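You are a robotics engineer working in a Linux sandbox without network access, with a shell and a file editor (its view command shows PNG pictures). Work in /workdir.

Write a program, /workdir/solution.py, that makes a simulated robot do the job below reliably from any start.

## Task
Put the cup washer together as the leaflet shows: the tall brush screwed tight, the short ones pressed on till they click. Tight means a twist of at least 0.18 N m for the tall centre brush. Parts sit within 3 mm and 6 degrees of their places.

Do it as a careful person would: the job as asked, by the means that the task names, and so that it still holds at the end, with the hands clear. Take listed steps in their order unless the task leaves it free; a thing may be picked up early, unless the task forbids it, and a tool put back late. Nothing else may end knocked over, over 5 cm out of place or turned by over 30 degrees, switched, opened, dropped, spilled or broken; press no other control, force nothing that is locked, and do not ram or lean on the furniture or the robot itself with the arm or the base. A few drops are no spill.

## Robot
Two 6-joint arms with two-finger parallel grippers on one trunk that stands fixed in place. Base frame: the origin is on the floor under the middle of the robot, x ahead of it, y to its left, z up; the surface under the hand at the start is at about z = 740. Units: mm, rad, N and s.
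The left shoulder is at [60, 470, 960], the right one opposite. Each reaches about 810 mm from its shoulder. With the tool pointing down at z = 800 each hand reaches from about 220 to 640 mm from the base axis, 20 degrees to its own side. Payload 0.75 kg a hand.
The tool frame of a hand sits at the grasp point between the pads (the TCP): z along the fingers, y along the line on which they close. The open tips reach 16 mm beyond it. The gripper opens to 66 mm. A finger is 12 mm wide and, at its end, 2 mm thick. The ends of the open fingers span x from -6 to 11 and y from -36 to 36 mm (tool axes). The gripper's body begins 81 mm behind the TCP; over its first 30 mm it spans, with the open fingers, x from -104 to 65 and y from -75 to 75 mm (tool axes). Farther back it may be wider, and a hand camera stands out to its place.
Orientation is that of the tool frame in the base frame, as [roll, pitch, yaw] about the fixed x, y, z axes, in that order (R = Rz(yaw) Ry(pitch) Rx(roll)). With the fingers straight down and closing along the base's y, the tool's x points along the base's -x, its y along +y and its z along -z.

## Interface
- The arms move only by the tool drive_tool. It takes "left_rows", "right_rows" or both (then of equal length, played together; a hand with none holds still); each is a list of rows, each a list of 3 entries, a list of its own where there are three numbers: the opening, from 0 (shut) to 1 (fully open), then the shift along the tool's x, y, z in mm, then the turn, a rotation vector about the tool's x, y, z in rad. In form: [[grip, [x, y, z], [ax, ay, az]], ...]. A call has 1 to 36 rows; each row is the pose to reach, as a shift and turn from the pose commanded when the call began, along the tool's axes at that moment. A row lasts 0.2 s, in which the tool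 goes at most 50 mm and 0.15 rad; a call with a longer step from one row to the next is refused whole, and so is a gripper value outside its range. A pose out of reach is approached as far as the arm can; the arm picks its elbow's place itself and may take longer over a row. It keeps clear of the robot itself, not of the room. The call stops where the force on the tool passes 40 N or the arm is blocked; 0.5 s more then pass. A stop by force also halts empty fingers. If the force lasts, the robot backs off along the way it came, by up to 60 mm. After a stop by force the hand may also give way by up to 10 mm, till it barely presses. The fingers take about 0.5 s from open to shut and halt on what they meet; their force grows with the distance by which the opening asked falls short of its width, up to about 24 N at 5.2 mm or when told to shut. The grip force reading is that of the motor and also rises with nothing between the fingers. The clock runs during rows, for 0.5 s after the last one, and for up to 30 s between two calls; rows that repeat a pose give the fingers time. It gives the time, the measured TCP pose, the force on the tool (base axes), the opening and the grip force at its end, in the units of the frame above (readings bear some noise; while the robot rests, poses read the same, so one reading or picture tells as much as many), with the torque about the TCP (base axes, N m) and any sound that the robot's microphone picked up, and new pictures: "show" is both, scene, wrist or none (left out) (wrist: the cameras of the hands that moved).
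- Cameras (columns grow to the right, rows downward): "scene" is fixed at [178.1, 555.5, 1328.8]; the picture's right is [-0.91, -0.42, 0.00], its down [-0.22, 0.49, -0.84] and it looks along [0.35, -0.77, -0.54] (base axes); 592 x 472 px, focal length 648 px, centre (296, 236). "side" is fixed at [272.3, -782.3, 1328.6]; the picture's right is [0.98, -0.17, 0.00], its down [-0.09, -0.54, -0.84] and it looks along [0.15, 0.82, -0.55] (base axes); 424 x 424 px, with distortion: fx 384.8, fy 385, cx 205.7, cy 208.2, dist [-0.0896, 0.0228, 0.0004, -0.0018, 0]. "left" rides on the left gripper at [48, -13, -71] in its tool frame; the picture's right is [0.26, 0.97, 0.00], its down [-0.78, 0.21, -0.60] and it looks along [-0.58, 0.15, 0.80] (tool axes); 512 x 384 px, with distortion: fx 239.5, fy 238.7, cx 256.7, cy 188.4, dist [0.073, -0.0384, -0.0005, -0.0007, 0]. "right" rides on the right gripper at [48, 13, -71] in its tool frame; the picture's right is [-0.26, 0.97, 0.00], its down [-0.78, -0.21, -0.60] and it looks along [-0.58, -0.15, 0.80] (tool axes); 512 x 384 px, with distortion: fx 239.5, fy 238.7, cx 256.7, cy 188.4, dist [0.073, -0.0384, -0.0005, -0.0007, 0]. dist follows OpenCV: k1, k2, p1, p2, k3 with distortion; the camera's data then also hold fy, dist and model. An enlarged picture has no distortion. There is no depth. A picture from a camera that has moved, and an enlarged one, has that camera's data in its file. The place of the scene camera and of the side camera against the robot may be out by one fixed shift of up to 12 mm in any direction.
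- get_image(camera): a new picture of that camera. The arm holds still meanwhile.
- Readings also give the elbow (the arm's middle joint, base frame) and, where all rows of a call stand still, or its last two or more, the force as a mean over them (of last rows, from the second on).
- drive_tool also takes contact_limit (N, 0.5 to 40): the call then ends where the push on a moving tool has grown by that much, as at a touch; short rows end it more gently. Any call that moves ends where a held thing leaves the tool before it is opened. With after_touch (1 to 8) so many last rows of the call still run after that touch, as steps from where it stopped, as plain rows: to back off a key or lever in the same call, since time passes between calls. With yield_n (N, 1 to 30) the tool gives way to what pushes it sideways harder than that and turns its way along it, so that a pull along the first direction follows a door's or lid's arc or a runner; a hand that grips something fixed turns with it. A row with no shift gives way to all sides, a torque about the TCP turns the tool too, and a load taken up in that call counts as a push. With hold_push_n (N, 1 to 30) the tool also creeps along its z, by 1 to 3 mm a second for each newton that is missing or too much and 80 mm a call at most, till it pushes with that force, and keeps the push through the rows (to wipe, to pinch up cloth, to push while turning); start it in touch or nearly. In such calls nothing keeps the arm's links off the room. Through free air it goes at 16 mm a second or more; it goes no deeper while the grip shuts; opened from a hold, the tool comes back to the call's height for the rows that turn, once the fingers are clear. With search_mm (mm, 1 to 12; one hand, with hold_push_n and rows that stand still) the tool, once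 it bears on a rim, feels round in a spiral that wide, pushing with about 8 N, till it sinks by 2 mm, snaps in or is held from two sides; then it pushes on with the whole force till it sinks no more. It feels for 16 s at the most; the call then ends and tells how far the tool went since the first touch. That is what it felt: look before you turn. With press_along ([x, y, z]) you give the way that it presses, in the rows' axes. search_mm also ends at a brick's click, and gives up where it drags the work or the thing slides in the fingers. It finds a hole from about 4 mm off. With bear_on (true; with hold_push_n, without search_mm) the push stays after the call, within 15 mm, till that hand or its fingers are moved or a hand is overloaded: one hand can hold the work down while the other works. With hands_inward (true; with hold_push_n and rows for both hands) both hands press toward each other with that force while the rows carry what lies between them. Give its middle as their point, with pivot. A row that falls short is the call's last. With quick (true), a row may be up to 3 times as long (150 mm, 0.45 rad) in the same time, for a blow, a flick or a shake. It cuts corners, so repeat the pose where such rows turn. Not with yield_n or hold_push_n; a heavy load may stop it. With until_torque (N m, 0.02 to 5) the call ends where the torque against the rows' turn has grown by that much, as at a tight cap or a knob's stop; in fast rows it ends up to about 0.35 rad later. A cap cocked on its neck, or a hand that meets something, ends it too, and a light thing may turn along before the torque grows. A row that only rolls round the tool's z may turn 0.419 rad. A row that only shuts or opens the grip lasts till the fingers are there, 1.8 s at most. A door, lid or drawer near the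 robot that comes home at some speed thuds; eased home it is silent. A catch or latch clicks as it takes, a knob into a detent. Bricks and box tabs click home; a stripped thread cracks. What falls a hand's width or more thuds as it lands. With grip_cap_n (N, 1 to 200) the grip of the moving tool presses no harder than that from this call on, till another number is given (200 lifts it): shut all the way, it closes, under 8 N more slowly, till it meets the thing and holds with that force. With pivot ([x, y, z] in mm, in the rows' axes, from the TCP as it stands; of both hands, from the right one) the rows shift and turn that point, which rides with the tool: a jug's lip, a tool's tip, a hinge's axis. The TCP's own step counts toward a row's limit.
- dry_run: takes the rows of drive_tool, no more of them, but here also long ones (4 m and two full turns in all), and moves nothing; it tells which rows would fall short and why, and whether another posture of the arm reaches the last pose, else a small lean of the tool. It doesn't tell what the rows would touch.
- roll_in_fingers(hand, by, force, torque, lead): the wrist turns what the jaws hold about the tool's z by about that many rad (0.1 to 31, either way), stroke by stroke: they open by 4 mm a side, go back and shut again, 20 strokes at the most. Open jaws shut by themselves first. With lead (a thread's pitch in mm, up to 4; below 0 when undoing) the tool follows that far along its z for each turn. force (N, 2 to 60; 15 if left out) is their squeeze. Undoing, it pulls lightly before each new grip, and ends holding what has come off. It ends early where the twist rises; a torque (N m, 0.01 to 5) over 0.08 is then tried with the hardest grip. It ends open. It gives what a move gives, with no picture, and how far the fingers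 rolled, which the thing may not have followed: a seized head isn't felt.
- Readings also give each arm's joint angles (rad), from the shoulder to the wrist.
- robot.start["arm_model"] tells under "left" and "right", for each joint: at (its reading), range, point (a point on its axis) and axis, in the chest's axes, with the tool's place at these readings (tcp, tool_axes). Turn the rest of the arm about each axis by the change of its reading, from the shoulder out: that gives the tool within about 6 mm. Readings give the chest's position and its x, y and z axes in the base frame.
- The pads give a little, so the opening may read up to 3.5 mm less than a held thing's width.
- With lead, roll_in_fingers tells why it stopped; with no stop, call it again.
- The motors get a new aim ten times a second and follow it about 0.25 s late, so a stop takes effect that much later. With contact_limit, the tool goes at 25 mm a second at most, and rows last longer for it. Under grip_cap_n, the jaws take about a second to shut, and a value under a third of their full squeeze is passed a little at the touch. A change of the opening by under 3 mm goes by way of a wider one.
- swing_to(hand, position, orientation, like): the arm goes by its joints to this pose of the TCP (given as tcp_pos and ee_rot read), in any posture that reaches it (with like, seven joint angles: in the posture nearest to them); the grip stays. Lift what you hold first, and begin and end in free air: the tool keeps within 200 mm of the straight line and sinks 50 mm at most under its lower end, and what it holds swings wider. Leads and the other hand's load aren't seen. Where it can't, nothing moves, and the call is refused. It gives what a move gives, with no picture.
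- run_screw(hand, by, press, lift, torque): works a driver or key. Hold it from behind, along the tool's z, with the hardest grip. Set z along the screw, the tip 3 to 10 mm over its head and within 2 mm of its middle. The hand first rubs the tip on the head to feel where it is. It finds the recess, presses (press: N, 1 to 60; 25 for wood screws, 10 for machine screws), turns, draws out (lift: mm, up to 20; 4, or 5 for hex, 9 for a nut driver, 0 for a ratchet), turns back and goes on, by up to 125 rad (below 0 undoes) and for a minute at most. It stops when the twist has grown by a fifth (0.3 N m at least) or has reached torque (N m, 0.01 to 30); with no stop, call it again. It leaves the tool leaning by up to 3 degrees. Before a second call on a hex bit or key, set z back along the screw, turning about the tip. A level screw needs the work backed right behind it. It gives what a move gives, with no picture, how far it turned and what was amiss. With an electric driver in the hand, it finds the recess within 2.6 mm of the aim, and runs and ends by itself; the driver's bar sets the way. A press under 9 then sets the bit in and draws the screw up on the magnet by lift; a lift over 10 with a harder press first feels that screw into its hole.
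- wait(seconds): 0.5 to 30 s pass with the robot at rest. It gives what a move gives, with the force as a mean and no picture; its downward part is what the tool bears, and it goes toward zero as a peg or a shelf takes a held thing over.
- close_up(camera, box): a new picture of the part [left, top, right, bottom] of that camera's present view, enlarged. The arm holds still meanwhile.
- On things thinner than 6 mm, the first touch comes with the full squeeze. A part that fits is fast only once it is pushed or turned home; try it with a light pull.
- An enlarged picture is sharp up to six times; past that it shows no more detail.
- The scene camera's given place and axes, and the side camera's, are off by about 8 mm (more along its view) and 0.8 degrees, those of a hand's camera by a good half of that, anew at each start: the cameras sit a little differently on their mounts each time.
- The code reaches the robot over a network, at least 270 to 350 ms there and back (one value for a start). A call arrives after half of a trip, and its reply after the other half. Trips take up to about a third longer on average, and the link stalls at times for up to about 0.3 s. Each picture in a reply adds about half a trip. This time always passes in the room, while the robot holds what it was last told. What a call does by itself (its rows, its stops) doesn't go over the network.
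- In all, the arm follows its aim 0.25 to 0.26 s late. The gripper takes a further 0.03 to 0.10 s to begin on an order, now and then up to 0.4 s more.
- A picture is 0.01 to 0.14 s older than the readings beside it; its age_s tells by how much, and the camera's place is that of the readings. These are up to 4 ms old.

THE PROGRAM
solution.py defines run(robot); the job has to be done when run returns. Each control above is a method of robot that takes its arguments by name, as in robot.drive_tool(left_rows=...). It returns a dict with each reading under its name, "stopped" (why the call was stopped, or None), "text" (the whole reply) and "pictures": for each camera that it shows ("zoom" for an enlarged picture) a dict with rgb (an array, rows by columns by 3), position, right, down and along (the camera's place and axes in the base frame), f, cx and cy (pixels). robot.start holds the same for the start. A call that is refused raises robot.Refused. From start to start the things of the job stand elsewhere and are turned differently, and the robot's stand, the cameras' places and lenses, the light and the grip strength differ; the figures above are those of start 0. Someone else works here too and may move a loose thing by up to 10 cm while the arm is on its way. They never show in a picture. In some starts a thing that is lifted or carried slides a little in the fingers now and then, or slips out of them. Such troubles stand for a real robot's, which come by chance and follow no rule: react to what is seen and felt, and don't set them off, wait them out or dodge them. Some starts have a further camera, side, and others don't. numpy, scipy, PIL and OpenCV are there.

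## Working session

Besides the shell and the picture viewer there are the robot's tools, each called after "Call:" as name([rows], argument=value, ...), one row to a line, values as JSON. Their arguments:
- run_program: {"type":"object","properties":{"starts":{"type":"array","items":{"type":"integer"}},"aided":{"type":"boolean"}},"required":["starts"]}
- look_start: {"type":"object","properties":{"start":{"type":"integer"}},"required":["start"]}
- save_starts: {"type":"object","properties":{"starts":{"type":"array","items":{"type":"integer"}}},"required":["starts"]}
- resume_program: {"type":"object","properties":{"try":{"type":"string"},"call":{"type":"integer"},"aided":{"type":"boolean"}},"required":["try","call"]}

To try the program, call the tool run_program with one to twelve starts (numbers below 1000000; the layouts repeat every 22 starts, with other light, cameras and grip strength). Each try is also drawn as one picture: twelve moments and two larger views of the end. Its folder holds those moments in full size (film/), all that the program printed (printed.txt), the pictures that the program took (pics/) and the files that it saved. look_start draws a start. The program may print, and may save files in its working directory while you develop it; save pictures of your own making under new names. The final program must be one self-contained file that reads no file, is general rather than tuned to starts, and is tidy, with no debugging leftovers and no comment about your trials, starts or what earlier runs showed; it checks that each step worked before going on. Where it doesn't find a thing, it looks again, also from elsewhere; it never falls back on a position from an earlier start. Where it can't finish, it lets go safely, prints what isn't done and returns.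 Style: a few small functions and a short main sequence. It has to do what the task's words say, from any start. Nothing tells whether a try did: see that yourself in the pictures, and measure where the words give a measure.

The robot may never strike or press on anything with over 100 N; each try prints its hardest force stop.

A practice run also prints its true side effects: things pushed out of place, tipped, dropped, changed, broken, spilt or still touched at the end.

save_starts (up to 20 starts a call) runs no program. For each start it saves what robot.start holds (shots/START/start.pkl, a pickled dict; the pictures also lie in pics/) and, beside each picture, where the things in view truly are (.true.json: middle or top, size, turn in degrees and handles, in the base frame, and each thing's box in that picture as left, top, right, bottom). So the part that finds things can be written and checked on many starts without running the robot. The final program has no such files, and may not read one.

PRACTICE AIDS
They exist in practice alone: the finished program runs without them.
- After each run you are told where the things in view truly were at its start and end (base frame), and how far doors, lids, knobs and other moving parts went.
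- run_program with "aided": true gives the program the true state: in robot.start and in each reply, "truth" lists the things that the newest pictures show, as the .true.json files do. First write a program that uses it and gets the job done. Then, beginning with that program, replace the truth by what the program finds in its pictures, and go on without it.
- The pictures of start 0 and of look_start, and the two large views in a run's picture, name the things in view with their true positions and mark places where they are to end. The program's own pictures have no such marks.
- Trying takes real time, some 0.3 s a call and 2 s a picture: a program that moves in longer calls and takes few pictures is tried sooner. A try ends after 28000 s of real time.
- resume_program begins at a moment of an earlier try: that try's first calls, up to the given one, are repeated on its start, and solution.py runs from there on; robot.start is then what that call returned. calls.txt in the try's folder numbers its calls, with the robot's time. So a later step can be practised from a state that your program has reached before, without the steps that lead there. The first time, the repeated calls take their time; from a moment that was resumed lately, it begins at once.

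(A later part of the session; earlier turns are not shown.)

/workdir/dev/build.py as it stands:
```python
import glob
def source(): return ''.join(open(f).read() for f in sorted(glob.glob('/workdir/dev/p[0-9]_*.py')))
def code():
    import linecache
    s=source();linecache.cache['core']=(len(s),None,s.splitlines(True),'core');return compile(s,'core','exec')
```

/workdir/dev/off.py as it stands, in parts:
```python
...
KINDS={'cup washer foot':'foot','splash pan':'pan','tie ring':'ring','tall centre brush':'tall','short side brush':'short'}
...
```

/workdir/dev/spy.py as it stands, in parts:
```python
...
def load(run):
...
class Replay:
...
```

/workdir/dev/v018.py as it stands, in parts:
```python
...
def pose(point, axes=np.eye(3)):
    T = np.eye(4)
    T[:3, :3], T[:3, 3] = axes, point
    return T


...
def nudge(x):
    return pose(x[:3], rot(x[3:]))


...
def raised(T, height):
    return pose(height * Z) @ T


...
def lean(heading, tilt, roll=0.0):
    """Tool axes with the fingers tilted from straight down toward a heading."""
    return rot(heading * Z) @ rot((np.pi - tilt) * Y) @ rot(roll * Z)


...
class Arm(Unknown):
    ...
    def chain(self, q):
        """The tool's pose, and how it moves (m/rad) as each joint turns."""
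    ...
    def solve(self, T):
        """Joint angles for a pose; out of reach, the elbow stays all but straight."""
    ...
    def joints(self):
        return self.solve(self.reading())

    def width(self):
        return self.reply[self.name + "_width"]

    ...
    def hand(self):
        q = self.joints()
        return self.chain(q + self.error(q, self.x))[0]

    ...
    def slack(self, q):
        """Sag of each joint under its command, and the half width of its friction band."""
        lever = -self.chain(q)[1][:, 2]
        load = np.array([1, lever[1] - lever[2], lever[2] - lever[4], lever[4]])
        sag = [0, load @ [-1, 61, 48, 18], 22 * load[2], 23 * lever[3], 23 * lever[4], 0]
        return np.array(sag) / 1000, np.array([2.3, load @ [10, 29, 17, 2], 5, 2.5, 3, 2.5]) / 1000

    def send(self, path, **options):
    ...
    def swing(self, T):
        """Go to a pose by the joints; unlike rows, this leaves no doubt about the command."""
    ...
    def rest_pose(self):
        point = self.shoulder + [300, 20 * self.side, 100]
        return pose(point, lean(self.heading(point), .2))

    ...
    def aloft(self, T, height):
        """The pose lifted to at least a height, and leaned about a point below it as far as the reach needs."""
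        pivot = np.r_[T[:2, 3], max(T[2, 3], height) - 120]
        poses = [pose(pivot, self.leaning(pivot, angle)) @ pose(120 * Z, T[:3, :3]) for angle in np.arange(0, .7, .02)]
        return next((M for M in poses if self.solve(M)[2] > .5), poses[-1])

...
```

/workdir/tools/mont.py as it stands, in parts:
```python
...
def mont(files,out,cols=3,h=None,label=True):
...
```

```bash
cd /workdir && python - <<'E'
import sys,cv2;sys.path.insert(0,'tools');from mont import mont
mont([cv2.resize(cv2.imread(f),(768,576),interpolation=cv2.INTER_AREA) for f in ['runs/018_start6/fit_0250_0.jpg','runs/018_start12/fit_0473_0.jpg','runs/018_start12/fit_0470_0.jpg','runs/018_start12/fit_0458_0.jpg']],'tmp/m.png',2)
E
for d in runs/018_*; do echo == $d; awk '/STEP mount (short|tall)/{k=$5} /STEP mount ring/{k=""} k&&/refit 1 (short|tall)/{a=$0} k&&/refit 1 foot/{A=a;B=$0;n=0;go=1} go&&/feel 0/{ if(n++==0){split(A,x,"err");split(B,y,"err");printf "%s %s |%s | ", k, substr(x[2],1,38),substr(y[2],1,18)}; printf "%s ",$6} go&&/press/{printf "P%s ",$4} go&&/refit 3/{print "";go=0}' $d/out.txt; done 2>&1 | cut -c1-150
```

```text
== runs/018_start0
tall  [-2.3 -0.8 -0.1] truetilt 1 sup 0.72  | [-4.5 -1.2  0.9]  | 2.4 P3 -0.3 -0.1 0.3 1.8 0.4 
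short  [-2.1 -2.2  0.4] truetilt 1 sup 0.47  | [-3.  -2.   0.6]  | 0.4 P8 
short  [-2.2 -0.5  0.3] truetilt 0 sup 0.49  | [-3.4 -1.5  0.2]  | 0.6 P8 
short  [-2.2 -0.5  0.2] truetilt 0 sup 0.49  | [-3.7 -1.7 -0.2]  | 1.1 P8 
short  [-1.7 -0.4 -0.2] truetilt 0 sup 0.55  | [-3.5 -1.7 -0.1]  | 1.5 P8 
== runs/018_start1
tall  [ 0.  -2.1 -0.7] truetilt 0 sup 0.65  | [-0.1 -1.3  0. ]  | 2.7 P3 -0.3 1.1 1.3 1.0 -0.0 
short  [-0.1 -0.5  1.9] truetilt 1 sup 0.49  | [-0.3 -0.8 -0.5]  | 2.5 P8 
short  [ 0.1 -3.3  0.3] truetilt 0 sup 0.44  | [ 0.3 -2.5 -0.6]  | 2.0 P8 
short  [ 0.1 -2.9 -0.1] truetilt 0 sup 0.49  | [ 0.9 -1.8 -1. ]  | 0.8 P8 
short  [-0.4 -1.2  0.4] truetilt 0 sup 0.56  | [ 0. -1. -1.] tru | 1.1 P8 
== runs/018_start10
tall  [ 0.8  3.2 -0.2] truetilt 1 sup 0.61  | [ 1.3  2.9 -0.3]  | 3.2 P3 0.4 -0.3 0.1 0.5 -0.5 
short  [ 1.1  1.7 -0.2] truetilt 1 sup 0.49  | [1.1 2.9 0.2] tru | 1.3 P8 
short  [1.2 2.1 0.1] truetilt 1 sup 0.51 x [ | [1.2 2.7 0. ] tru | 0.9 P8 
short  [2.5 1.8 0.3] truetilt 2 sup 0.46 x [ | [ 1.7  2.4 -0.3]  | 0.2 P8 
short  [ 1.7  2.8 -0.3] truetilt 0 sup 0.51  | [ 1.5  2.5 -0.4]  | 1.2 P8 
== runs/018_start11
tall  [ 3.  -3.1 -1. ] truetilt 1 sup 0.72  | [ 2.6 -1.9  0.4]  | 2.1 P3 0.2 0.1 -1.3 -1.1 1.0 
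short  [ 1.3 -1.7  3.7] truetilt 0 sup 0.31  | [ 3.3 -1.8 -0.1]  | 3.3 P8 
short  [ 3.4 -3.1  0.4] truetilt 0 sup 0.49  | [ 3.7 -2.1 -0.2]  | 1.3 P8 
short  [ 1.3 -4.3 -0.8] truetilt 0 sup 0.54  | [ 2.4 -2.8 -0.9]  | 0.4 P8 
short  [ 3.2 -5.4 -1.3] truetilt 0 sup 0.35  | [ 3.8 -2.1 -0.7]  | 2.1 P8 
== runs/018_start12
tall  [-3.  -0.5  0. ] truetilt 0 sup 0.70  | [-4.7 -1.5 -0.7]  | 3.4 P3 0.7 1.1 -0.1 -0.7 0.6 
short  [-4.4  0.9  2.7] truetilt 1 sup 0.53  | [-4.   0.1 -0.5]  | 22.6 18.6 18.6 19.0 18.9 18.5 18.3 0.7 P8 P14 P20 17.6 17.7 17.6 17.7 17.3 17.5 17.
tall  [ 1.7  3.9 -0. ] truetilt 0 sup 0.71  | [ 1.8  3.2 -0.6]  | 3.2 P3 -0.4 -0.9 -1.0 0.6 -0.1 
short  [2.1 4.3 0.2] truetilt 0 sup 0.54 x [ | [ 1.3  3.5 -0.5]  | 0.1 P8 
short  [-0.2  3.1  0.8] truetilt 0 sup 0.57  | [ 1.8  2.4 -0.8]  | 0.6 P8 
short  [1.  2.1 8.6] truetilt 0 sup 0.33 x [ | [ 1.8  2.5 -0.8]  | 7.7 P8 
short  [ 1.4  3.9 -0. ] truetilt 0 sup 0.53  | [ 2.5  2.1 -0.4]  | 0.3 P8 
== runs/018_start3
tall  [-3.1 -0.7 -1.1] truetilt 0 sup 0.76  | [-1.9 -1.2 -0.3]  | 2.7 P3 -0.5 -0.6 0.6 0.6 -0.2 
short  [-0.9 -2.3 -0.2] truetilt 1 sup 0.37  | [-1.6 -0.6 -0.4]  | 0.9 P8 
short  [-1.3 -0.9 -1. ] truetilt 0 sup 0.45  | [-1.2 -1.9 -0.2]  | 0.3 P8 
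short  [-0.8 -0.9 -1.4] truetilt 1 sup 0.49  | [-1.8 -1.2 -1. ]  | 0.8 P8 
short  [-0.9 -0.3 -0.3] truetilt 0 sup 0.54  | [-1.3 -1.4 -0.9]  | 0.0 P8 
== runs/018_start5
tall  [-1.  -1.3 -0.9] truetilt 1 sup 0.73  | [-1.4 -1.  -0.3]  | 2.4 P3 -1.1 1.7 0.6 -1.5 -1.1 
short  [-1.2 -0.3  0.3] truetilt 0 sup 0.52  | [-0.9 -0.5 -0.5]  | 1.5 P8 
short  [-1.6 -2.   0.2] truetilt 0 sup 0.52  | [-1.4 -1.1 -0.9]  | 1.9 P8 
short  [-0.7 -1.5  0.3] truetilt 0 sup 0.49  | [-1.  -1.1 -0.6]  | 0.5 P8 
short  [-1.8  0.3  5.3] truetilt 0 sup 0.47  | [-1.2 -0.9 -0.6]  | 5.3 P8 
== runs/018_start6
tall  [-5.7  4.9  5.8] truetilt 1 sup 0.37  | [-5.3  3.2 -0.4]  | 9.0 8.6 8.7 8.7 8.9 8.8 9.1 17.3 19.1 19.0 19.1 19.1 5.2 P3 
== runs/018_start7
tall  [5.9 4.  0.7] truetilt 0 sup 0.73 x [ | [ 6.7  3.3 -0.2]  | 3.7 P3 -1.6 0.4 0.0 -1.5 -0.1 
short  [6.5 4.1 4.2] truetilt 0 sup 0.32 x [ | [ 6.1  3.2 -0.9]  | 4.7 P8 
short  [ 6.1  3.  -0.1] truetilt 0 sup 0.52  | [ 6.5  2.7 -0.7]  | 0.5 P8 
short  [5.7 3.2 1.3] truetilt 0 sup 0.45 x [ | [ 6.3  2.7 -0.1]  | 0.6 P8 
short  [ 4.6  2.2 -1.6] truetilt 0 sup 0.46  | [ 6.6  1.9 -0.4]  | 1.2 P8 
== runs/018_start8
tall  [-5.1 -0.   5. ] truetilt 1 sup 0.26  | [-4.3 -1.2 -0.7]  | 8.6 17.3 8.4 8.6 18.9 18.6 8.6 7.8 P3 -0.4 0.6 0.3 -0.6 -0.1 
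short  [-4.3 -2.2 -0.4] truetilt 0 sup 0.42  | [-4.5 -1.4 -1.4]  | 1.8 P8 
short  [-4.3 -0.7  0.6] truetilt 0 sup 0.41  | [-3.3 -1.2 -0.9]  | 1.3 P8 
short  [-4.  -1.3 -0.2] truetilt 0 sup 0.44  | [-4.6 -1.3 -0.9]  | 1.3 P8 
short  [-4.1  0.1  0.7] truetilt 0 sup 0.49  | [-5.1 -0.  -0.7]  | 1.1 P8 
== runs/018_start9
tall  [ 0.3 -2.6 -0.7] truetilt 0 sup 0.77  | [-1.2 -2.6 -0. ]  | 2.3 P3 -0.9 -2.4 0.4 0.9 1.1 
short  [-1.8 -1.6 -0.1] truetilt 0 sup 0.47  | [-1.2 -1.7 -0.4]  | 3.8 P8 
short  [-0.9 -3.2 -0.6] truetilt 0 sup 0.54  | [-0.6 -2.  -0.8]  | 11.4 1.4 P8 
short  [ 0.1 -2.  -0.3] truetilt 1 sup 0.33  | [-0.7 -2.8 -0.6]  | 13.8 2.4 P8 
short  [ 1.4 -1.5 -1.4] truetilt 0 sup 0.50  | [-0.4 -2.1 -0.9]  | 0.5 P8 
```

View /workdir/tmp/m.png

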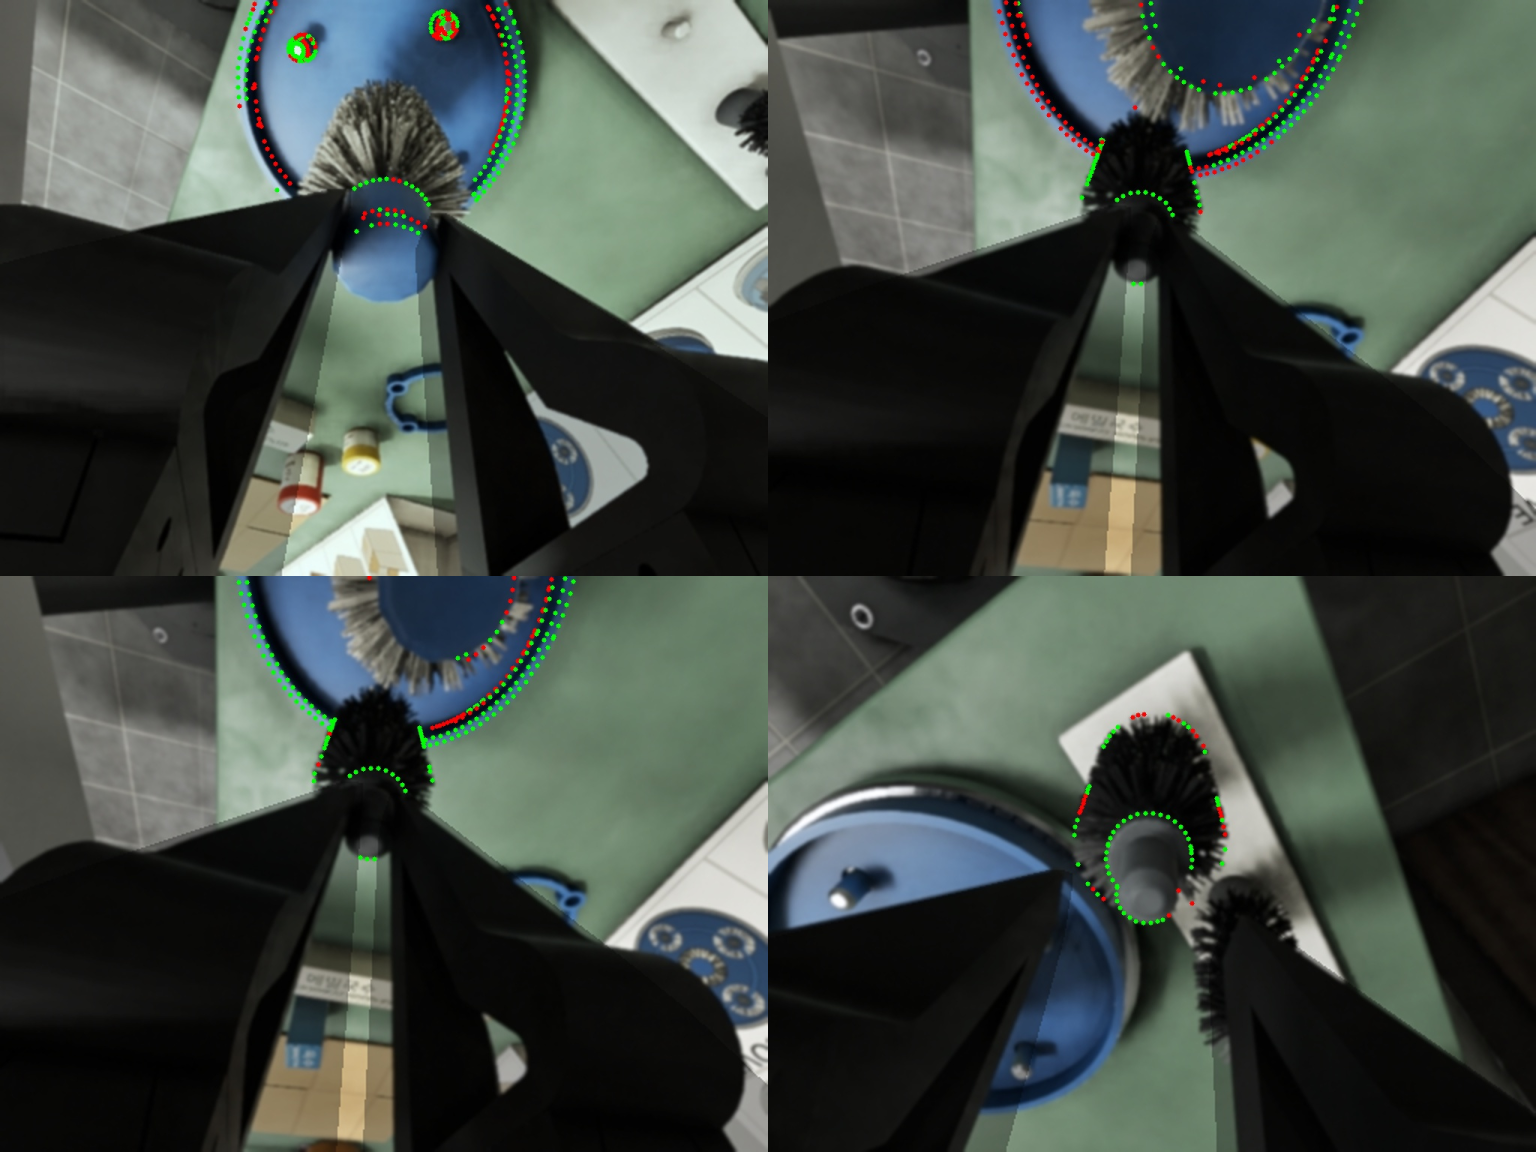

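```bash
cd /workdir && export OMP_NUM_THREADS=1 OPENBLAS_NUM_THREADS=1 && cat > dev/trace.py <<'E'
# trace.py RUN lo hi: hand pose (calibrated), joint lag behind the command, forces
exec(open('/workdir/dev/off2.py').read())
import glob
np.set_printoptions(precision=1)
run='runs/'+sys.argv[1];lo,hi=map(int,sys.argv[2:4]);R=spy.Replay(run);arms={n:Arm(R,n) for n in('left','right')}
for a,v in zip(arms.values(),pickle.load(open(sorted(glob.glob(run+'/state_*.pkl'))[0],'rb'))[0]): a.x=v[0]
cmd={n:a.chain(a.joints())[0] for n,a in arms.items()}
for n,(name,kw,r) in enumerate(R.calls[:hi],1):
    if name=='swing_to': h=kw['hand'];cmd[h]=pose(kw['position'],Rotation.from_euler('xyz',kw['orientation']).as_matrix())
    elif name=='drive_tool':
        h='left' if 'left_rows' in kw else 'right';row=kw[h+'_rows'][-1];cmd[h]=cmd[h]@nudge(np.r_[row[1],row[2]])
    else:
        if n>=lo: print(n,'PIC',[(KINDS[t['name']],t['centre'],t['yaw'],t['tilt']) for t in r.get('truth') or [] if t['name'] in KINDS and norm((t['centre']-a.hand()[:3,3])[:2])<110])
        continue
    a=arms[h];a.reply=r;q=a.joints()
    if n>=lo: print(n,h[0],a.hand()[:3,3],'lean',a.hand()[:2,2]*115,'w',a.width(),'lag',np.int32((q-a.solve(cmd[h])-a.slack(q)[0])*1000),'F',np.int32(r[h+'_force']),r['text'].partition('heard:')[2][:12])
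E
python dev/trace.py 018_start12 468 524; grep -n "refit 3 foot\|found foot" runs/018_start12/out.txt | cut -c1-150
```

```text
468 l [ 337.4   -5.1 1049. ] lean [  9.2 -15.6] w 11.7 lag [ 0 -8 15  1 -9 -4] F [  7 -12   6] 
469 l [346.7 -21.5 917.3] lean [-0.   0.4] w 11.7 lag [ 0 -9 10  2 -3 -4] F [-7 10 -3] 
470 PIC [('foot', [351.0, 34.0, 759.0], -90.0, 0), ('pan', [350.0, 33.0, 765.0], -90.0, 0), ('tall', [351.0, 34.0, 833.0], 48.0, 0), ('short', [350.0, -21.0, 859.0], 45.0, 1)]
471 l [346.3 -22.  898.7] lean [-0.5  0.6] w 11.7 lag [ 0 -2  6  0 -2 -2] F [-8 13 -5] 
472 l [347.1 -22.9 900.9] lean [-0.1  0.1] w 11.7 lag [ 0 -2  0  0  0 -4] F [  8 -15   1] 
473 PIC [('foot', [351.0, 34.0, 759.0], -90.0, 0), ('pan', [350.0, 33.0, 765.0], -90.0, 0), ('tall', [351.0, 34.0, 833.0], 48.0, 0), ('short', [351.0, -23.0, 841.0], 45.0, 1)]
474 l [348.3 -20.3 899.9] lean [-0.2  0.1] w 11.7 lag [ 0 -4  5  0 -1 -3] F [ 0  0 -2] 
475 l [348.7 -21.  895.4] lean [-0.4  0.7] w 11.7 lag [ 0  5  0  1 -1  1] F [ 12 -19   2] 
476 l [347.9 -20.2 890.8] lean [-0.4  0.5] w 11.7 lag [  0   0  18   0 -15  -1] F [ 12 -22   2] 
477 l [347.6 -19.4 893.2] lean [-0.6  0.9] w 11.7 lag [  0  -1  20   1 -11  -1] F [-6 10 -4] 
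478 l [348.7 -21.5 897.6] lean [-0.1 -0.1] w 11.7 lag [ 0 -1 -6  0  8 -1] F [-10  18  -5] 
479 l [347.6 -19.9 893.3] lean [-0.9  0.7] w 11.7 lag [ 0  1 10 -1 -5  0] F [ 4 -6 -2] 
480 l [351.5 -20.4 894.6] lean [-0.4  0.7] w 11.7 lag [0 2 0 1 1 0] F [ 1 -3 -1] 
481 l [351.4 -20.8 896.8] lean [-0.1 -0.4] w 11.7 lag [ 0 -5 10  0 -7 -1] F [ 0  2 -1] 
482 l [351.6 -21.4 893.7] lean [-0.  -0.5] w 11.7 lag [ 0 -7  6  0 -5 -1] F [ 11 -20   5] 
483 l [352.5 -22.3 893.6] lean [ 0.5 -1.3] w 11.8 lag [  1 -14  -1   0  -2  -1] F [ 3 -6  4] 
484 l [351.5 -20.6 893.2] lean [-0.6  0.4] w 11.8 lag [ 1  3  6 -1 -6 -1] F [ 12 -23   5] 
485 l [350.  -17.6 896.3] lean [-0.5  0.3] w 11.8 lag [1 0 0 0 2 0] F [-9 15 -6] 
486 l [350.2 -17.9 897.1] lean [-0.3  0.1] w 11.8 lag [ 1 -1 -1  0  2  0] F [0 0 0] 
487 l [351.  -19.5 893.8] lean [ 0.2 -0.7] w 11.8 lag [ 1 -1 -8  0  1 -1] F [ 5 -9  2] 
488 l [350.9 -19.8 893.6] lean [ 0.7 -1.7] w 11.8 lag [  2 -15  -3   0  -4  -1] F [  7 -13   7] 
489 l [349.8 -17.9 896.5] lean [-0.4  0.3] w 11.8 lag [ 0  0  0  0  0 -1] F [ 4 -9  0] 
490 l [347.8 -17.7 895.3] lean [-0.4  0.3] w 11.8 lag [ 2  3 -3  0  1  0] F [-6 11 -5] 
491 l [347.7 -17.9 894.4] lean [-0.3  0.1] w 11.8 lag [ 3  3  0  0 -3  0] F [ 11 -19   3] 
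492 l [346.9 -18.4 894.1] lean [-0.  -0.1] w 11.8 lag [ 2  0 -5  1  2  1] F [ 2 -3  0] 
493 l [346.9 -20.4 894. ] lean [ 0.6 -1.5] w 11.8 lag [ 0 -7 -8  0  0  0] F [  7 -13   5] 
494 l [346.  -18.2 895.9] lean [-0.4  0.3] w 11.8 lag [ 0  0  2  0 -1 -2] F [  6 -10   0] 
495 l [346.1 -21.5 898.7] lean [ 0.2 -0.3] w 11.8 lag [ 0 -1 -5  1  0  1] F [  7 -11   2] 
496 l [344.3 -20.1 894.2] lean [-0.8  0.4] w 11.8 lag [ 1 -1  4 -1 -1  0] F [-8 14 -5] 
497 l [345.  -21.4 893.8] lean [-0.1 -0.5] w 11.8 lag [ 0 -6  1 -1 -1  1] F [ 4 -9  3] 
498 l [344.2 -22.4 893.9] lean [ 0.3 -0.9] w 11.8 lag [ -1 -13  -6  -1   5  -3] F [ 4 -9  6] 
499 l [345.1 -20.6 894.8] lean [-0.5  0.5] w 11.7 lag [ 0  3  1  0 -1 -2] F [  8 -16   2] 
500 l [347.2 -23.8 894.7] lean [-0.   0.1] w 11.7 lag [ 0  0  4  2 -6 -3] F [ 10 -18   3] 
501 l [347.1 -23.8 897.2] lean [-0.   0.1] w 11.7 lag [ 0  0 -1  3 -1 -4] F [  6 -10   1] 
502 l [346.8 -24.  893.8] lean [-0.4 -0.1] w 11.7 lag [ 1 -1 -7  0  4  0] F [ 4 -6  0] 
503 l [347.2 -25.8 893.5] lean [ 0.4 -1.7] w 11.7 lag [  0 -11  -7  -1  -1  -2] F [ 1 -5  4] 
504 l [346.5 -23.3 897.9] lean [-0.4  0.4] w 11.7 lag [ 0  0 -1  0  3 -1] F [-9 16 -5] 
505 l [350.2 -23.2 894.2] lean [-0.2  0.1] w 11.7 lag [ 1 -2 10  0 -9 -2] F [  9 -16   1] 
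506 l [350.2 -22.9 893.8] lean [-0.5  0.7] w 11.7 lag [ 1  1  6  0 -4  3] F [  5 -10   1] 
507 l [350.1 -23.3 894.7] lean [-0.2 -0.2] w 11.7 lag [ 2 -6  6  0 -1 -1] F [-8 14 -4] 
508 l [350.3 -25.8 893.3] lean [ 0.6 -1.4] w 11.7 lag [ 0 -8 -1  0 -4 -1] F [ 2 -5  2] 
509 l [349.5 -24.1 895.1] lean [-0.4  0.3] w 11.7 lag [ 0  3  0  0 -1 -2] F [ 5 -9  0] 
510 l [353.2 -21.9 897.5] lean [-0.4 -0.3] w 11.7 lag [-1 -2  0 -2  0 -2] F [-2  2 -3] 
511 l [354.3 -20.3 893.5] lean [-0.6  0.9] w 11.8 lag [ 0  4 -2  0  3 -2] F [-7 12 -5] 
512 l [354.7 -20.9 893.5] lean [-0. -0.] w 11.8 lag [ 0 -1 -3  0  3 -2] F [-7 13 -5] 
513 l [354.9 -22.5 888.2] lean [ 0.2 -1.2] w 11.8 lag [ 0 -6  2 -1 -8 -2] F [-4  5 -3] 
514 l [354.8 -21.7 885.1] lean [ 0.2 -0.5] w 11.8 lag [ 0 -8 -3  0 -1  0] F [-13  22  -7] 
515 l [356.4 -21.4 875.7] lean [ 0.4 -0.2] w 11.8 lag [ 1 -2 -3  2 -6 -1] F [ 4 -7  1] 
516 l [356.5 -21.2 875.6] lean [ 0.6 -0.2] w 11.8 lag [  0 -24  -3   1  -2   1] F [-12  18   0] 
517 l [356.8 -21.5 875.4] lean [ 0.6 -0.5] w 11.8 lag [  0 -29  -9   0  -2   0] F [  8 -14  14] 
518 l [356.6 -21.2 875.3] lean [ 0.3 -0.5] w 11.8 lag [  0 -37  -9  -1  -1   0] F [ 1 -2 11] 
519 l [354.2 -21.  897. ] lean [-0.4  0.1] w 11.8 lag [ 0  0  1  0 -1 -3] F [ 1 -1 -1] 
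520 l [353.9 -18.7 894.7] lean [-0.6 -0.2] w 11.8 lag [ 1  4 -4 -3 -1  0] F [ 12 -21   2] 
521 l [353.7 -17.9 895.8] lean [-0.1 -0.1] w 11.8 lag [ 0  0  4 -1 -7  0] F [ 1 -3 -1] 
522 l [353.8 -18.  893.1] lean [-0.1 -0.1] w 11.8 lag [ 1 -2  0 -2 -3  0] F [-4  7 -4] 
523 l [355.1 -19.5 892.6] lean [ 0.6 -1. ] w 11.8 lag [  1  -5 -12   0   1  -1] F [ 2 -4  4] 
524 l [353.2 -18.2 895.3] lean [-0.8  0.1] w 11.8 lag [ 0  3  0 -4 -1  0] F [ 1 -3 -2] 
2:#91 t=227   found foot [531.2 -15.3 758.4] tilt 0.1 err [-3.8 -0.3 -0.6] truetilt 0 sup 0.57
23:#229 t=593   found foot [479.9  26.2 758.9] tilt 0.3 err [-4.1  0.2 -0.1] truetilt 0 sup 0.51
39:#275 t=714   refit 3 foot [346.7  32.7 758.6] tilt 0.4 err [-4.3 -1.3 -0.4] truetilt 0 sup 0.79 x [-0.1  0.1  0.2] [ 0.1 -0.   0.1]
54:#318 t=807   refit 3 foot [346.8  33.  758.5] tilt 0.4 err [-4.2 -1.  -0.5] truetilt 0 sup 0.61 x [ 0.3  0.7 -0.1] [ 0.  -0.  -0.1]
82:#451 t=1070   refit 3 foot [346.1  32.5 758.6] tilt 0.4 err [-4.9 -1.5 -0.4] truetilt 0 sup 0.62 x [-0.4 -0.3  0.2] [-0.1  0.  -0.2]
122:#680 t=1580   found foot [347.   34.1 758.5] tilt 0.2 err [-4.   0.1 -0.5] truetilt 0 sup 0.20
131:#771 t=1841   found foot [347.   34.1 758.5] tilt 0.2 err [-4.   0.1 -0.5] truetilt 0 sup 0.20
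```

```bash
cd /workdir
cp solution.py dev/stub.py
cat > solution.py <<'E'
import sys
sys.path.insert(0,'/workdir/dev')
import build,pickle
exec(build.code())
def go2(self, T, step, bias=0.0, rest=True):
    way, path = [self.aim(M) for M in self.way(self.hand(), T, step)], []
    for before, q in zip(way, way[1:]):
        sag, friction = self.slack(q)
        lead = friction * np.clip((q - before) * (len(way) - 1) / .0015, -1, 1)**3 - sag + bias
        path += [q + lead] if path else [before + lead, q + lead]
    self.send(path + [path[-1]] + [q - sag + bias]*rest)
def trial(a,T,mode):
    bias=0;out=[];lead=None
    for d in (30,25,20,15,10,5,0):
        now=(a.hand()-T)[2,3]
        goal=raised(T,d if mode==0 else min(d,now-2))
        if mode<3:
            go2(a,goal,3,bias,mode<2)
            g=goal if mode!=1 else raised(T,(a.hand()-T)[2,3])
            bias=bias+.5*(a.aim(g)-a.joints())
        else:
            q=a.aim(raised(T,d));sag,fr=a.slack(q)
            sign=np.clip((q-a.joints())/.0015,-1,1)**3
            sign[1]=1
            if mode==4: sign[[2,4]]=np.sign(a.aim(T)-a.aim(raised(T,20)))[[2,4]]
            c=q+fr*sign-sag+bias
            a.send([(a.command+c)/2,c,c])
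            bias=bias+.6*(q-a.joints())
        out.append((a.hand()-raised(T,d))@[0,0,115,1])
    return out
def run(robot):
    a=Arm(robot,'left');b=Arm(robot,'right');a.swing(a.rest_pose());b.swing(b.rest_pose());rng=np.random.default_rng();D=[]
    for rep in range(2):
      for r in (470,530,570):
        for mode in range(5):
            h=rng.uniform(-.05,.1);p=a.shoulder+[r*np.cos(h),r*np.sin(h),-85];T=pose(p,lean(h,0,rng.uniform(-.5,.5)))
            a.go(a.aloft(T,960),33);a.go(raised(T,40),20)
            T=pose(np.r_[rng.normal(0,1,2),0])@T
            D.append((r,mode,h,trial(a,T,mode)));pickle.dump(D,open('d.pkl','wb'))
E
sed -n 14,17p runs/018_start5/out.txt | cut -c1-170; sed -n 44,76p runs/018_start7/out.txt | cut -c1-150 | grep -v found;  sed -n 119,121p runs/018_start12/out.txt | cut -c1-150; sed -n 18,23p runs/018_start12/out.txt | cut -c1-150; sed -n 25,30p runs/018_start9/out.txt | cut -c1-150
```

```text
#99 t=282   refit 1 ring [357.4  84.9 746.6] tilt 0.1 err [-0.6 -0.1  0.6] truetilt 0 sup 0.61 x [0.2 0.2 0.4] [ 0.  -0.1 -0.1]
#102 t=290   feel 0 short 5.2 [1.1 2.1 5.2] w 25.9
#102 t=290   width 25.9 0.1 off [-1.1  2.1 -5.2 -0.2 -0.  -0.1]
Mishap: the fingers do not get round the tie ring
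#295 t=758 GRASP pan right eff 0.64 [ 367. -127.  762.] -> [355. -62. 778.] tilt 0.00 0.00
#300 t=775   refit 1 pan [ 333.6 -197.7  748.8] tilt 0.1 err [ 7.6  2.3 -0.2] truetilt 0 sup 0.69 x [-0.2 -0.2 -0.2] [ 0.  -0.1 -0.2]
#302 t=777   refit 1 pan [ 333.9 -198.   748.8] tilt 0.1 err [ 7.9  2.  -0.2] truetilt 0 sup 0.57 x [ 0.2 -0.4 -0. ] [-0.  -0.   0.1]
#306 t=786   feel 0 short 0.7 [0.5 0.3 0.7] w 24.2
#308 t=788   width 2.2 31.8 off [ 0.2 -0.7 -1.   0.2  0.1  0. ]
#314 t=805   refit 1 pan [299.1 -10.4 802.7] tilt 0.8 err [ 6.1  2.6 -1.3] truetilt 1 sup 0.26 x [ 0.3  0.1 -1.1] [ 0.2 -0.6 -0.1]
#314 t=805   refit 1 foot [297.6  -9.4 758.3] tilt 0.1 err [ 5.6  1.6 -0.7] truetilt 0 sup 0.63 x [-0.1  0.3 -0. ] [ 0. -0. -0.]
#316 t=809   feel 28 short 26.0 [-0.8 -0.3 26. ] w 2.2
#317 t=809   refit 1 pan [296.9  -9.6 790.8] tilt 0.3 err [ 5.9  2.4 -1.2] truetilt 0 sup 0.25 x [ 0.  0. -0.] [ 0.  -0.2  0. ]
#317 t=809   refit 1 foot [298.3  -9.  758.3] tilt 0.1 err [ 6.3  2.  -0.7] truetilt 0 sup 0.74 x [0.7 0.4 0. ] [-0.  0.  0.]
#319 t=814   feel 28 short 27.1 [-0.1 -0.7 27.1] w 2.2
#324 t=823   feel 0 short 17.7 [ 0.5 -0.6 17.7] w 2.4
#330 t=834   feel 0 short 17.8 [ 1.6  1.1 17.8] w 2.7
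#336 t=846   feel 0 short 19.1 [ 1.2  1.5 19.1] w 2.5
#341 t=855   feel 0 short 20.1 [ 1.1  1.5 20.1] w 2.1
#347 t=867   feel 0 short 16.7 [ 1.4  1.  16.7] w 2.6
#353 t=878   feel 0 short 16.7 [ 0.6  1.4 16.7] w 2.3
#359 t=890   feel 0 short 16.8 [ 1.3  1.3 16.8] w 2.4
#365 t=901   feel 0 short 17.9 [ 2.4  1.1 17.9] w 2.5
#371 t=913   feel 0 short 18.4 [ 1.4  1.3 18.4] w 2.3
#377 t=924   feel 0 short 18.1 [ 0.8  0.7 18.1] w 2.2
#383 t=936   feel 0 short 17.9 [ 1.3  0.7 17.9] w 2.3
#389 t=947   feel 0 short 18.5 [ 1.2  0.6 18.5] w 2.5
#395 t=958   feel 0 short 18.5 [ 0.8  0.5 18.5] w 2.2
#401 t=969   feel 0 short 18.3 [ 1.   0.9 18.3] w 2.4
#407 t=980   feel 0 short 17.9 [ 1.6  0.4 17.9] w 2.3
#413 t=991   feel 0 short 17.5 [ 1.1  0.9 17.5] w 2.4
#419 t=1002   feel 0 short 16.3 [ 1.8  0.1 16.3] w 2.5
#425 t=1014   feel 0 short 17.1 [ 1.3  1.5 17.1] w 2.4
#431 t=1026   feel 0 short 17.7 [ 1.5  1.4 17.7] w 2.3
Mishap: the splash pan does not go on
#443 t=1050   feel -15 short -1.3 [ 1.6  1.8 -1.3] w 2.2
#578 t=1324   press 20 [355.5 -23.7 874.2] ''
Mishap: the short brush does not go on
#587 t=1343   feel -15 short 4.4 [ 0.6 -0.7  4.4] w 11.5
#130 t=344   refit 3 ring [ 528.5 -186.2  745.4] tilt 0.1 err [-2.5 -0.2 -0.6] truetilt 0 sup 0.79 x [ 1.6  0.9 -0.6] [ 0.1 -0.1  1.6]
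#130 t=344 GRASP foot right eff 1.76 [528. -18. 776.] -> [348.  28. 777.] tilt 0.60 0.60
#135 t=356   refit 1 foot [530.8 -15.1 758.3] tilt 0.1 err [ 46.8 -41.1  -0.7] truetilt 0 sup 0.03 x [-0.4  0.1 -0.1] [-0.  -0.   0.1]
#135 t=356   width 30.1 0.1 off [ -0.9   0.8 -46.3  -0.1  -0.1  -0. ]
Mishap: the foot is not where it should be
#229 t=593   found foot [479.9  26.2 758.9] tilt 0.3 err [-4.1  0.2 -0.1] truetilt 0 sup 0.51
#167 t=421   refit 3 short [588.8  75.5 797.9] tilt 0.0 err [-0.2 -5.5 -0.1] truetilt 0 sup 0.45 x [ 0.8 -0.5 -0.1] [-0. -0. -0.]
#167 t=421 GRASP foot right eff 1.60 [522. -40. 777.] -> [382.  28. 777.] tilt 0.60 0.60
#175 t=444   refit 1 foot [525.4 -37.8 758.5] tilt 0.1 err [ 26.4 -61.8  -0.5] truetilt 0 sup 0.04 x [ 0.4 -0.5 -0.1] [-0.  -0.  -0.1]
#175 t=444   width 29.9 0.1 off [ -1.2   1.2 -46.2  -0.1  -0.2   0. ]
Mishap: the foot is not where it should be
#269 t=680   found foot [497.9  19.5 758.8] tilt 0.2 err [-1.1 -4.5 -0.2] truetilt 0 sup 0.51
```

Call:
run_program(starts=[12,5], aided=true)

```text
start 12: the program ran to its end; ended at 520 s after 272 calls; force stops 0; side effects: none; picture: runs/019_start12/film.png
truly, at the start (base frame, mm): cup washer foot middle [535.0, -15.0, 759.0], turned -90.0 degrees; splash pan middle [368.0, -139.0, 749.0], turned -81.0 degrees; tie ring middle [358.0, 35.0, 746.0], turned -45.0 degrees; tall centre brush middle [460.0, 160.0, 821.0], turned 90.0 degrees; short side brush middle [318.0, 160.0, 806.0], turned 90.0 degrees; short side brush middle [386.0, 160.0, 806.0], turned 90.0 degrees; short side brush middle [534.0, 160.0, 806.0], turned 90.0 degrees; short side brush middle [602.0, 160.0, 806.0], turned 90.0 degrees; noodle box middle [385.0, -300.0, 757.0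], turned -2.0 degrees; brush rack middle [460.0, 160.0, 750.0], turned -90.0 degrees; mustard tub middle [535.0, -300.0, 760.0], turned -90.0 degrees; broth pack middle [365.0, -395.0, 772.0], turned -84.0 degrees; kimchi jar middle [500.0, -390.0, 770.0], turned -90.0 degrees; cup washer leaflet middle [741.0, -25.0, 873.0], turned -91.0 degrees
truly, at the end (base frame, mm): cup washer foot middle [535.0, -15.0, 759.0], turned -90.0 degrees; splash pan middle [368.0, -139.0, 749.0], turned -81.0 degrees; tie ring middle [358.0, 35.0, 746.0], turned -45.0 degrees; tall centre brush middle [460.0, 160.0, 821.0], turned 90.0 degrees; short side brush middle [318.0, 160.0, 806.0], turned 90.0 degrees; short side brush middle [386.0, 160.0, 806.0], turned 90.0 degrees; short side brush middle [534.0, 160.0, 806.0], turned 90.0 degrees; short side brush middle [602.0, 160.0, 806.0], turned 90.0 degrees; broth pack middle [365.0, -395.0, 772.0], turned -84.0 degrees; brown carton left bottom flap middle [360.0, -540.0, 748.0], turned to 0.0 degrees (shut 90.0, open 0.0); brown carton left wall middle [450.0, -540.0, 748.0], turned to 2.0 degrees (shut 90.0, open 0.0); brown carton front bottom flap middle [356.0, -575.0, 742.0], turned to 0.0 degrees (shut 90.0, open 0.0); kimchi jar middle [500.0, -390.0, 770.0], turned -90.0 degrees; brown carton middle [450.0, -575.0, 742.0], turned -90.0 degrees; noodle box middle [385.0, -300.0, 757.0], turned -2.0 degrees; brown carton left top flap middle [540.0, -540.0, 748.0], turned to 0.0 degrees (shut 90.0, open 0.0)
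truly, parts that move: brown carton left bottom flap turns from 90 (shut) to 0 (open) degrees: 0 at the start, 0 to 0 on the way, 0 at the end; brown carton left wall turns from 90 (shut) to 0 (open) degrees: 2 at the start, 2 to 2 on the way, 2 at the end; brown carton front bottom flap turns from 90 (shut) to 0 (open) degrees: 0 at the start, 0 to 0 on the way, 0 at the end; brown carton left top flap turns from 90 (shut) to 0 (open) degrees: 0 at the start, 0 to 0 on the way, 0 at the end

start 5: the program ran to its end; ended at 537 s after 272 calls; force stops 0; side effects: none; picture: runs/019_start5/film.png
truly, at the start (base frame, mm): cup washer foot middle [535.0, 35.0, 759.0], turned -90.0 degrees; splash pan middle [363.0, -96.0, 749.0], turned -77.0 degrees; tie ring middle [358.0, 85.0, 746.0], turned -45.0 degrees; tall centre brush middle [460.0, 210.0, 821.0], turned 90.0 degrees; short side brush middle [278.0, 232.0, 798.0], turned 132.0 degrees; short side brush middle [386.0, 210.0, 806.0], turned 90.0 degrees; short side brush middle [529.0, 185.0, 806.0], turned -66.0 degrees; short side brush middle [609.0, 184.0, 806.0], turned 65.0 degrees; brush rack middle [460.0, 210.0, 750.0], turned -90.0 degrees; noodle box middle [385.0, -250.0, 757.0], turned -2.0 degrees; mustard tub middle [535.0, -250.0, 760.0], turned -90.0 degrees; broth pack middle [365.0, -345.0, 772.0], turned -84.0 degrees; kimchi jar middle [500.0, -340.0, 770.0], turned -90.0 degrees; cup washer leaflet middle [745.0, 15.0, 873.0], turned -90.0 degrees
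truly, at the end (base frame, mm): cup washer foot middle [535.0, 35.0, 759.0], turned -90.0 degrees; splash pan middle [363.0, -96.0, 749.0], turned -77.0 degrees; tie ring middle [358.0, 85.0, 746.0], turned -45.0 degrees; tall centre brush middle [460.0, 210.0, 821.0], turned 90.0 degrees; short side brush middle [278.0, 232.0, 798.0], turned 132.0 degrees; short side brush middle [386.0, 210.0, 806.0], turned 90.0 degrees; short side brush middle [529.0, 185.0, 806.0], turned -66.0 degrees; short side brush middle [609.0, 184.0, 806.0], turned 65.0 degrees; brown carton left bottom flap middle [360.0, -490.0, 748.0], turned to 0.0 degrees (shut 90.0, open 0.0); brown carton front bottom flap middle [356.0, -525.0, 742.0], turned to 0.0 degrees (shut 90.0, open 0.0); brush rack middle [460.0, 210.0, 750.0], turned -90.0 degrees; broth pack middle [365.0, -345.0, 772.0], turned -84.0 degrees; brown carton left wall middle [450.0, -490.0, 748.0], turned to 2.0 degrees (shut 90.0, open 0.0); brown carton middle [450.0, -525.0, 742.0], turned -90.0 degrees; kimchi jar middle [500.0, -340.0, 770.0], turned -90.0 degrees; brown carton left top flap middle [540.0, -490.0, 748.0], turned to 0.0 degrees (shut 90.0, open 0.0)
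truly, parts that move: brown carton left bottom flap turns from 90 (shut) to 0 (open) degrees: 0 at the start, 0 to 0 on the way, 0 at the end; brown carton front bottom flap turns from 90 (shut) to 0 (open) degrees: 0 at the start, 0 to 0 on the way, 0 at the end; brown carton left wall turns from 90 (shut) to 0 (open) degrees: 2 at the start, 2 to 2 on the way, 2 at the end; brown carton left top flap turns from 90 (shut) to 0 (open) degrees: 0 at the start, 0 to 0 on the way, 0 at the end; brown carton back bottom flap turns from 90 (shut) to 0 (open) degrees: 0 at the start, 0 to 0 on the way, 0 at the end
```

```bash
cd /workdir && export OMP_NUM_THREADS=1 && cp solution.py dev/exp_feel.py && cat > tmp/a8.py <<'E'
import pickle,glob,numpy as np,sys
np.set_printoptions(precision=1,suppress=True,linewidth=200)
D=[d for f in glob.glob('runs/%s_*/d.pkl'%sys.argv[1]) for d in pickle.load(open(f,'rb'))]
for r in sorted({d[0] for d in D}):
  for m in sorted({d[1] for d in D}):
    E=np.array([d[3] for d in D if d[0]==r and d[1]==m])
    print(r,m,'rad',np.sqrt((E[...,0]**2).mean(0)),'tan',np.sqrt((E[...,1]**2).mean(0)),'z',np.sqrt((E[...,2]**2).mean(0)))
E
python tmp/a8.py 019; python dev/trace.py 018_start7 313 337 | cut -c1-200; python dev/trace.py 018_start12 578 590; python dev/trace.py 018_start5 98 102
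```

```text
470 0 rad [1.1 1.  0.6 1.4 0.9 1.8 1. ] tan [0.5 0.5 0.4 0.5 0.4 0.3 0.4] z [1.1 0.8 0.9 0.7 0.5 0.6 1.3]
470 1 rad [1.5 0.8 1.1 0.6 0.6 0.8 1.7] tan [0.6 0.5 0.5 0.8 0.6 0.2 0.6] z [1.1 1.  0.4 0.7 0.3 0.9 1.9]
470 2 rad [1.1 1.1 0.8 1.3 1.2 0.6 0.1] tan [0.3 0.7 0.7 0.9 0.7 0.7 0.4] z [0.9 1.1 1.  1.1 0.6 0.8 0.6]
470 3 rad [1.2 0.8 1.1 0.9 1.5 0.6 0.8] tan [0.9 0.2 0.2 0.2 0.4 0.3 0.3] z [1.  0.6 0.7 0.3 0.9 1.  0.4]
470 4 rad [1.3 1.3 1.  0.8 1.1 1.  1. ] tan [0.6 0.5 1.3 0.7 0.8 0.6 0.3] z [1.2 1.4 0.6 0.9 1.4 0.9 1. ]
530 0 rad [0.9 0.8 1.1 1.  0.6 0.3 0.3] tan [1.  0.5 0.4 0.3 0.5 0.3 0.7] z [0.7 2.3 1.  1.2 1.4 1.7 1.2]
530 1 rad [0.5 0.7 0.6 0.9 0.7 1.4 1.1] tan [0.5 0.5 0.4 0.8 1.  0.5 0.5] z [1.1 0.3 1.4 0.9 1.6 1.2 1.2]
530 2 rad [1.5 1.  0.3 0.5 0.4 1.  0.3] tan [0.5 0.6 0.8 0.3 0.3 0.7 0.4] z [1.  1.2 0.9 0.9 0.7 0.6 0.4]
530 3 rad [1.3 0.9 0.6 0.9 0.6 1.1 1.3] tan [0.7 0.6 0.8 0.6 0.4 0.6 1.1] z [1.4 1.3 1.1 2.3 0.9 0.8 0.9]
530 4 rad [1.3 1.  0.5 0.6 1.4 0.6 0.6] tan [0.4 0.4 0.3 0.6 0.5 0.6 0.7] z [1.3 1.7 0.5 0.7 2.1 0.7 1. ]
570 0 rad [1.  1.1 0.4 0.7 1.6 1.6 1.2] tan [0.4 0.4 0.5 0.5 0.3 0.5 0.5] z [2.5 2.7 1.8 1.8 4.8 1.8 1.9]
570 1 rad [1.  0.8 0.2 1.  1.4 1.1 1.1] tan [0.5 0.6 0.5 0.4 0.8 0.4 0.6] z [2.2 2.  2.  3.2 2.7 1.  0.6]
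570 2 rad [1.9 1.7 1.3 1.6 0.6 0.8 0.6] tan [0.5 0.2 0.3 0.1 0.8 0.7 0.3] z [2.8 2.3 3.2 2.2 0.8 2.6 2.3]
570 3 rad [1.6 1.5 2.  2.5 2.  2.  0.9] tan [0.8 0.6 0.3 0.7 0.7 0.6 0.6] z [5.  5.  5.8 6.5 4.7 6.  0.6]
570 4 rad [1.5 0.4 0.9 0.8 1.  1.8 1.7] tan [0.8 0.6 0.5 0.2 0.8 0.3 0.5] z [2.2 1.7 2.6 1.6 3.2 5.1 1.5]
313 r [356.4 -63.  818. ] lean [ 0.4 -0.3] w 2.2 lag [ 0  3 -3 -4  1  0] F [ 4  6 -1] 
314 PIC [('foot', [292.0, -11.0, 759.0], -90.0, 0), ('pan', [293.0, -13.0, 804.0], -178.0, 1)]
315 r [354.8 -62.1 805.5] lean [-0.2  0.7] w 2.2 lag [ 1  4 -2 -3  1  0] F [ 4  4 -1] 
316 r [354.2 -62.4 805.1] lean [-0.4  0.9] w 2.2 lag [ 1  5  0 -2  0  4] F [ 0  1 -4] 
317 PIC [('foot', [292.0, -11.0, 759.0], -90.0, 0), ('pan', [291.0, -12.0, 792.0], -178.0, 0)]
318 r [355.2 -62.5 805.7] lean [-0.6  1.3] w 2.2 lag [0 0 2 0 0 0] F [ 0 -1 -2] 
319 r [355.7 -62.4 805.9] lean [-0.4  1.2] w 2.2 lag [ 0  2  1 -2  1  0] F [-3 -6 -3] 
320 r [355.3 -62.  801.9] lean [-0.6  1.3] w 2.2 lag [ 0  3  0  0  0 -2] F [ 0  1 -2] 
321 r [355.9 -62.  801.9] lean [-0.1  1.5] w 2.2 lag [ 0  4  2 -2 -5  3] F [ 8 11 -2] 
322 r [355.4 -61.5 800.2] lean [-0.4  1.8] w 2.2 lag [ 0  0  2  0 -1  1] F [-1 -2 -1] 
323 r [355.8 -62.1 797.9] lean [-0.6  1.6] w 2.2 lag [-1 -5  0  1  7  0] F [2 1 3] 
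324 r [356.2 -62.2 796.5] lean [-0.5  1.7] w 2.4 lag [ -1 -12   0   1  14   0] F [1 0 9] 
325 r [355.2 -63.4 801.8] lean [-0.7  0.8] w 2.3 lag [ 0  4  2 -1  0  1] F [ 5  6 -3] 
326 r [356.9 -62.6 802.2] lean [-1.   1.1] w 2.3 lag [1 1 3 2 2 0] F [-5 -7 -2] 
327 r [358.9 -61.7 803.4] lean [-0.3  1.5] w 2.3 lag [1 1 1 0 0 0] F [-4 -5 -2] 
328 r [359.5 -61.3 799.7] lean [-0.2  1.7] w 2.3 lag [ 0  0  0  0  2 -1] F [ 0  2 -1] 
329 r [360.  -60.5 798.2] lean [0.3 2.2] w 2.4 lag [ 0 -6 -1 -1  4 -4] F [-2 -3  3] 
330 r [360.6 -60.6 796.6] lean [0.7 2.8] w 2.7 lag [  0 -15   2  -1   2  -4] F [-5 -8  5] 
331 r [358.2 -62.2 802.7] lean [-0.7  1.5] w 2.1 lag [ 0  2  3  1 -3  4] F [ 0  1 -2] 
332 r [356.5 -60.9 802.8] lean [-0.7  1.2] w 2.1 lag [-1 -1  6  0  0  3] F [-3 -4 -2] 
333 r [357.8 -59.5 802.1] lean [-0.4  1.2] w 2.1 lag [-1  3  1 -2  1  1] F [ 1  0 -3] 
334 r [357.5 -57.5 799.9] lean [-0.1  2.3] w 2.1 lag [ 0  0  1  1 -2 -1] F [ 4  7 -1] 
335 r [358.3 -57.2 798.5] lean [0.1 2.3] w 2.2 lag [ 0 -5 -3  0  4  1] F [2 2 4] 
336 r [358.5 -57.4 797.9] lean [0.4 2.6] w 2.5 lag [  0 -16   0   0   7   0] F [ 0 -1  6] 
337 r [356.7 -60.2 803.3] lean [-0.5  1. ] w 2.1 lag [ 0  1  2 -2  1  0] F [-5 -6 -4] 
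578 l [355.5 -23.7 874.2] lean [ 0.2 -0.1] w 11.5 lag [  0 -35 -15   0   1   0] F [ 0  0 10] 
579 l [354.1 -23.6 897.7] lean [-0.4  0.1] w 11.5 lag [ 1 -1  0  0  0  0] F [ 2 -5  0] 
580 l [350.1 -16.2 989.8] lean [ 4.3 -7.9] w 11.5 lag [  0   7 -11   0   3   0] F [ 10 -18   7] 
581 l [348.1 -22.7 933.5] lean [ 0.5 -0.4] w 11.5 lag [ 0 -6  4  2 -4  1] F [ 4 -7  2] 
582 l [347.9 -22.7 923.7] lean [ 0.3 -0.4] w 11.5 lag [ 1 -5  1  0 -1 -6] F [ 1 -1  0] 
583 l [347.4 -22.7 906.1] lean [-0.4  0.5] w 11.5 lag [ 1  1  8  0 -9 -1] F [ 12 -21   2] 
584 l [347.3 -22.4 911.4] lean [-0.3  0.6] w 11.5 lag [ 1  3 -7  1  7  0] F [ 0  0 -2] 
585 l [347.5 -23.3 902.9] lean [-0.   0.1] w 11.5 lag [ 1  4  5  1 -9  2] F [ 12 -23   2] 
586 l [346.9 -22.2 904.6] lean [-0.4  0.6] w 11.5 lag [ 1  3 -2  1  3  0] F [ 3 -5  0] 
587 l [347.7 -23.7 905.3] lean [ 0.2 -0.2] w 11.5 lag [  1   4 -16   2  11  -2] F [  7 -13   2] 
588 l [347.6 -23.3 905.3] lean [ 0.  -0.2] w 11.5 lag [ 0 -1  2 -1  0  0] F [-5 10 -4] 
589 l [348.3 -23.  905.9] lean [ 0.7 -0.1] w 23.7 lag [ 0 -3  4  4 -2  0] F [ 0  1 -1] 
590 l [348.7 -22.2 961.2] lean [ 1.5 -1.2] w 23.7 lag [  1  -5 -24   0  18  -1] F [-11  21  -5] 
98 r [356.9  28.5 785. ] lean [-0.3  0. ] w 25.9 lag [ -1 -14  21   0  -6  -2] F [-3 -5 -1] 
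99 PIC [('ring', [358.0, 85.0, 746.0], -45.0, 0)]
100 r [357.6  31.7 773.5] lean [0.3 0.1] w 25.9 lag [ 0  2 -8 -3  5  0] F [2 2 0] 
101 r [356.7  31.6 761.6] lean [-0.   0.3] w 25.9 lag [ 1  2 -4 -1  0 -1] F [ 7 12 -1] 
102 r [358.2  33.2 763.6] lean [-0.   0.6] w 25.9 lag [  0   3 -26   0  18  -2] F [ -6 -11   0] 
```

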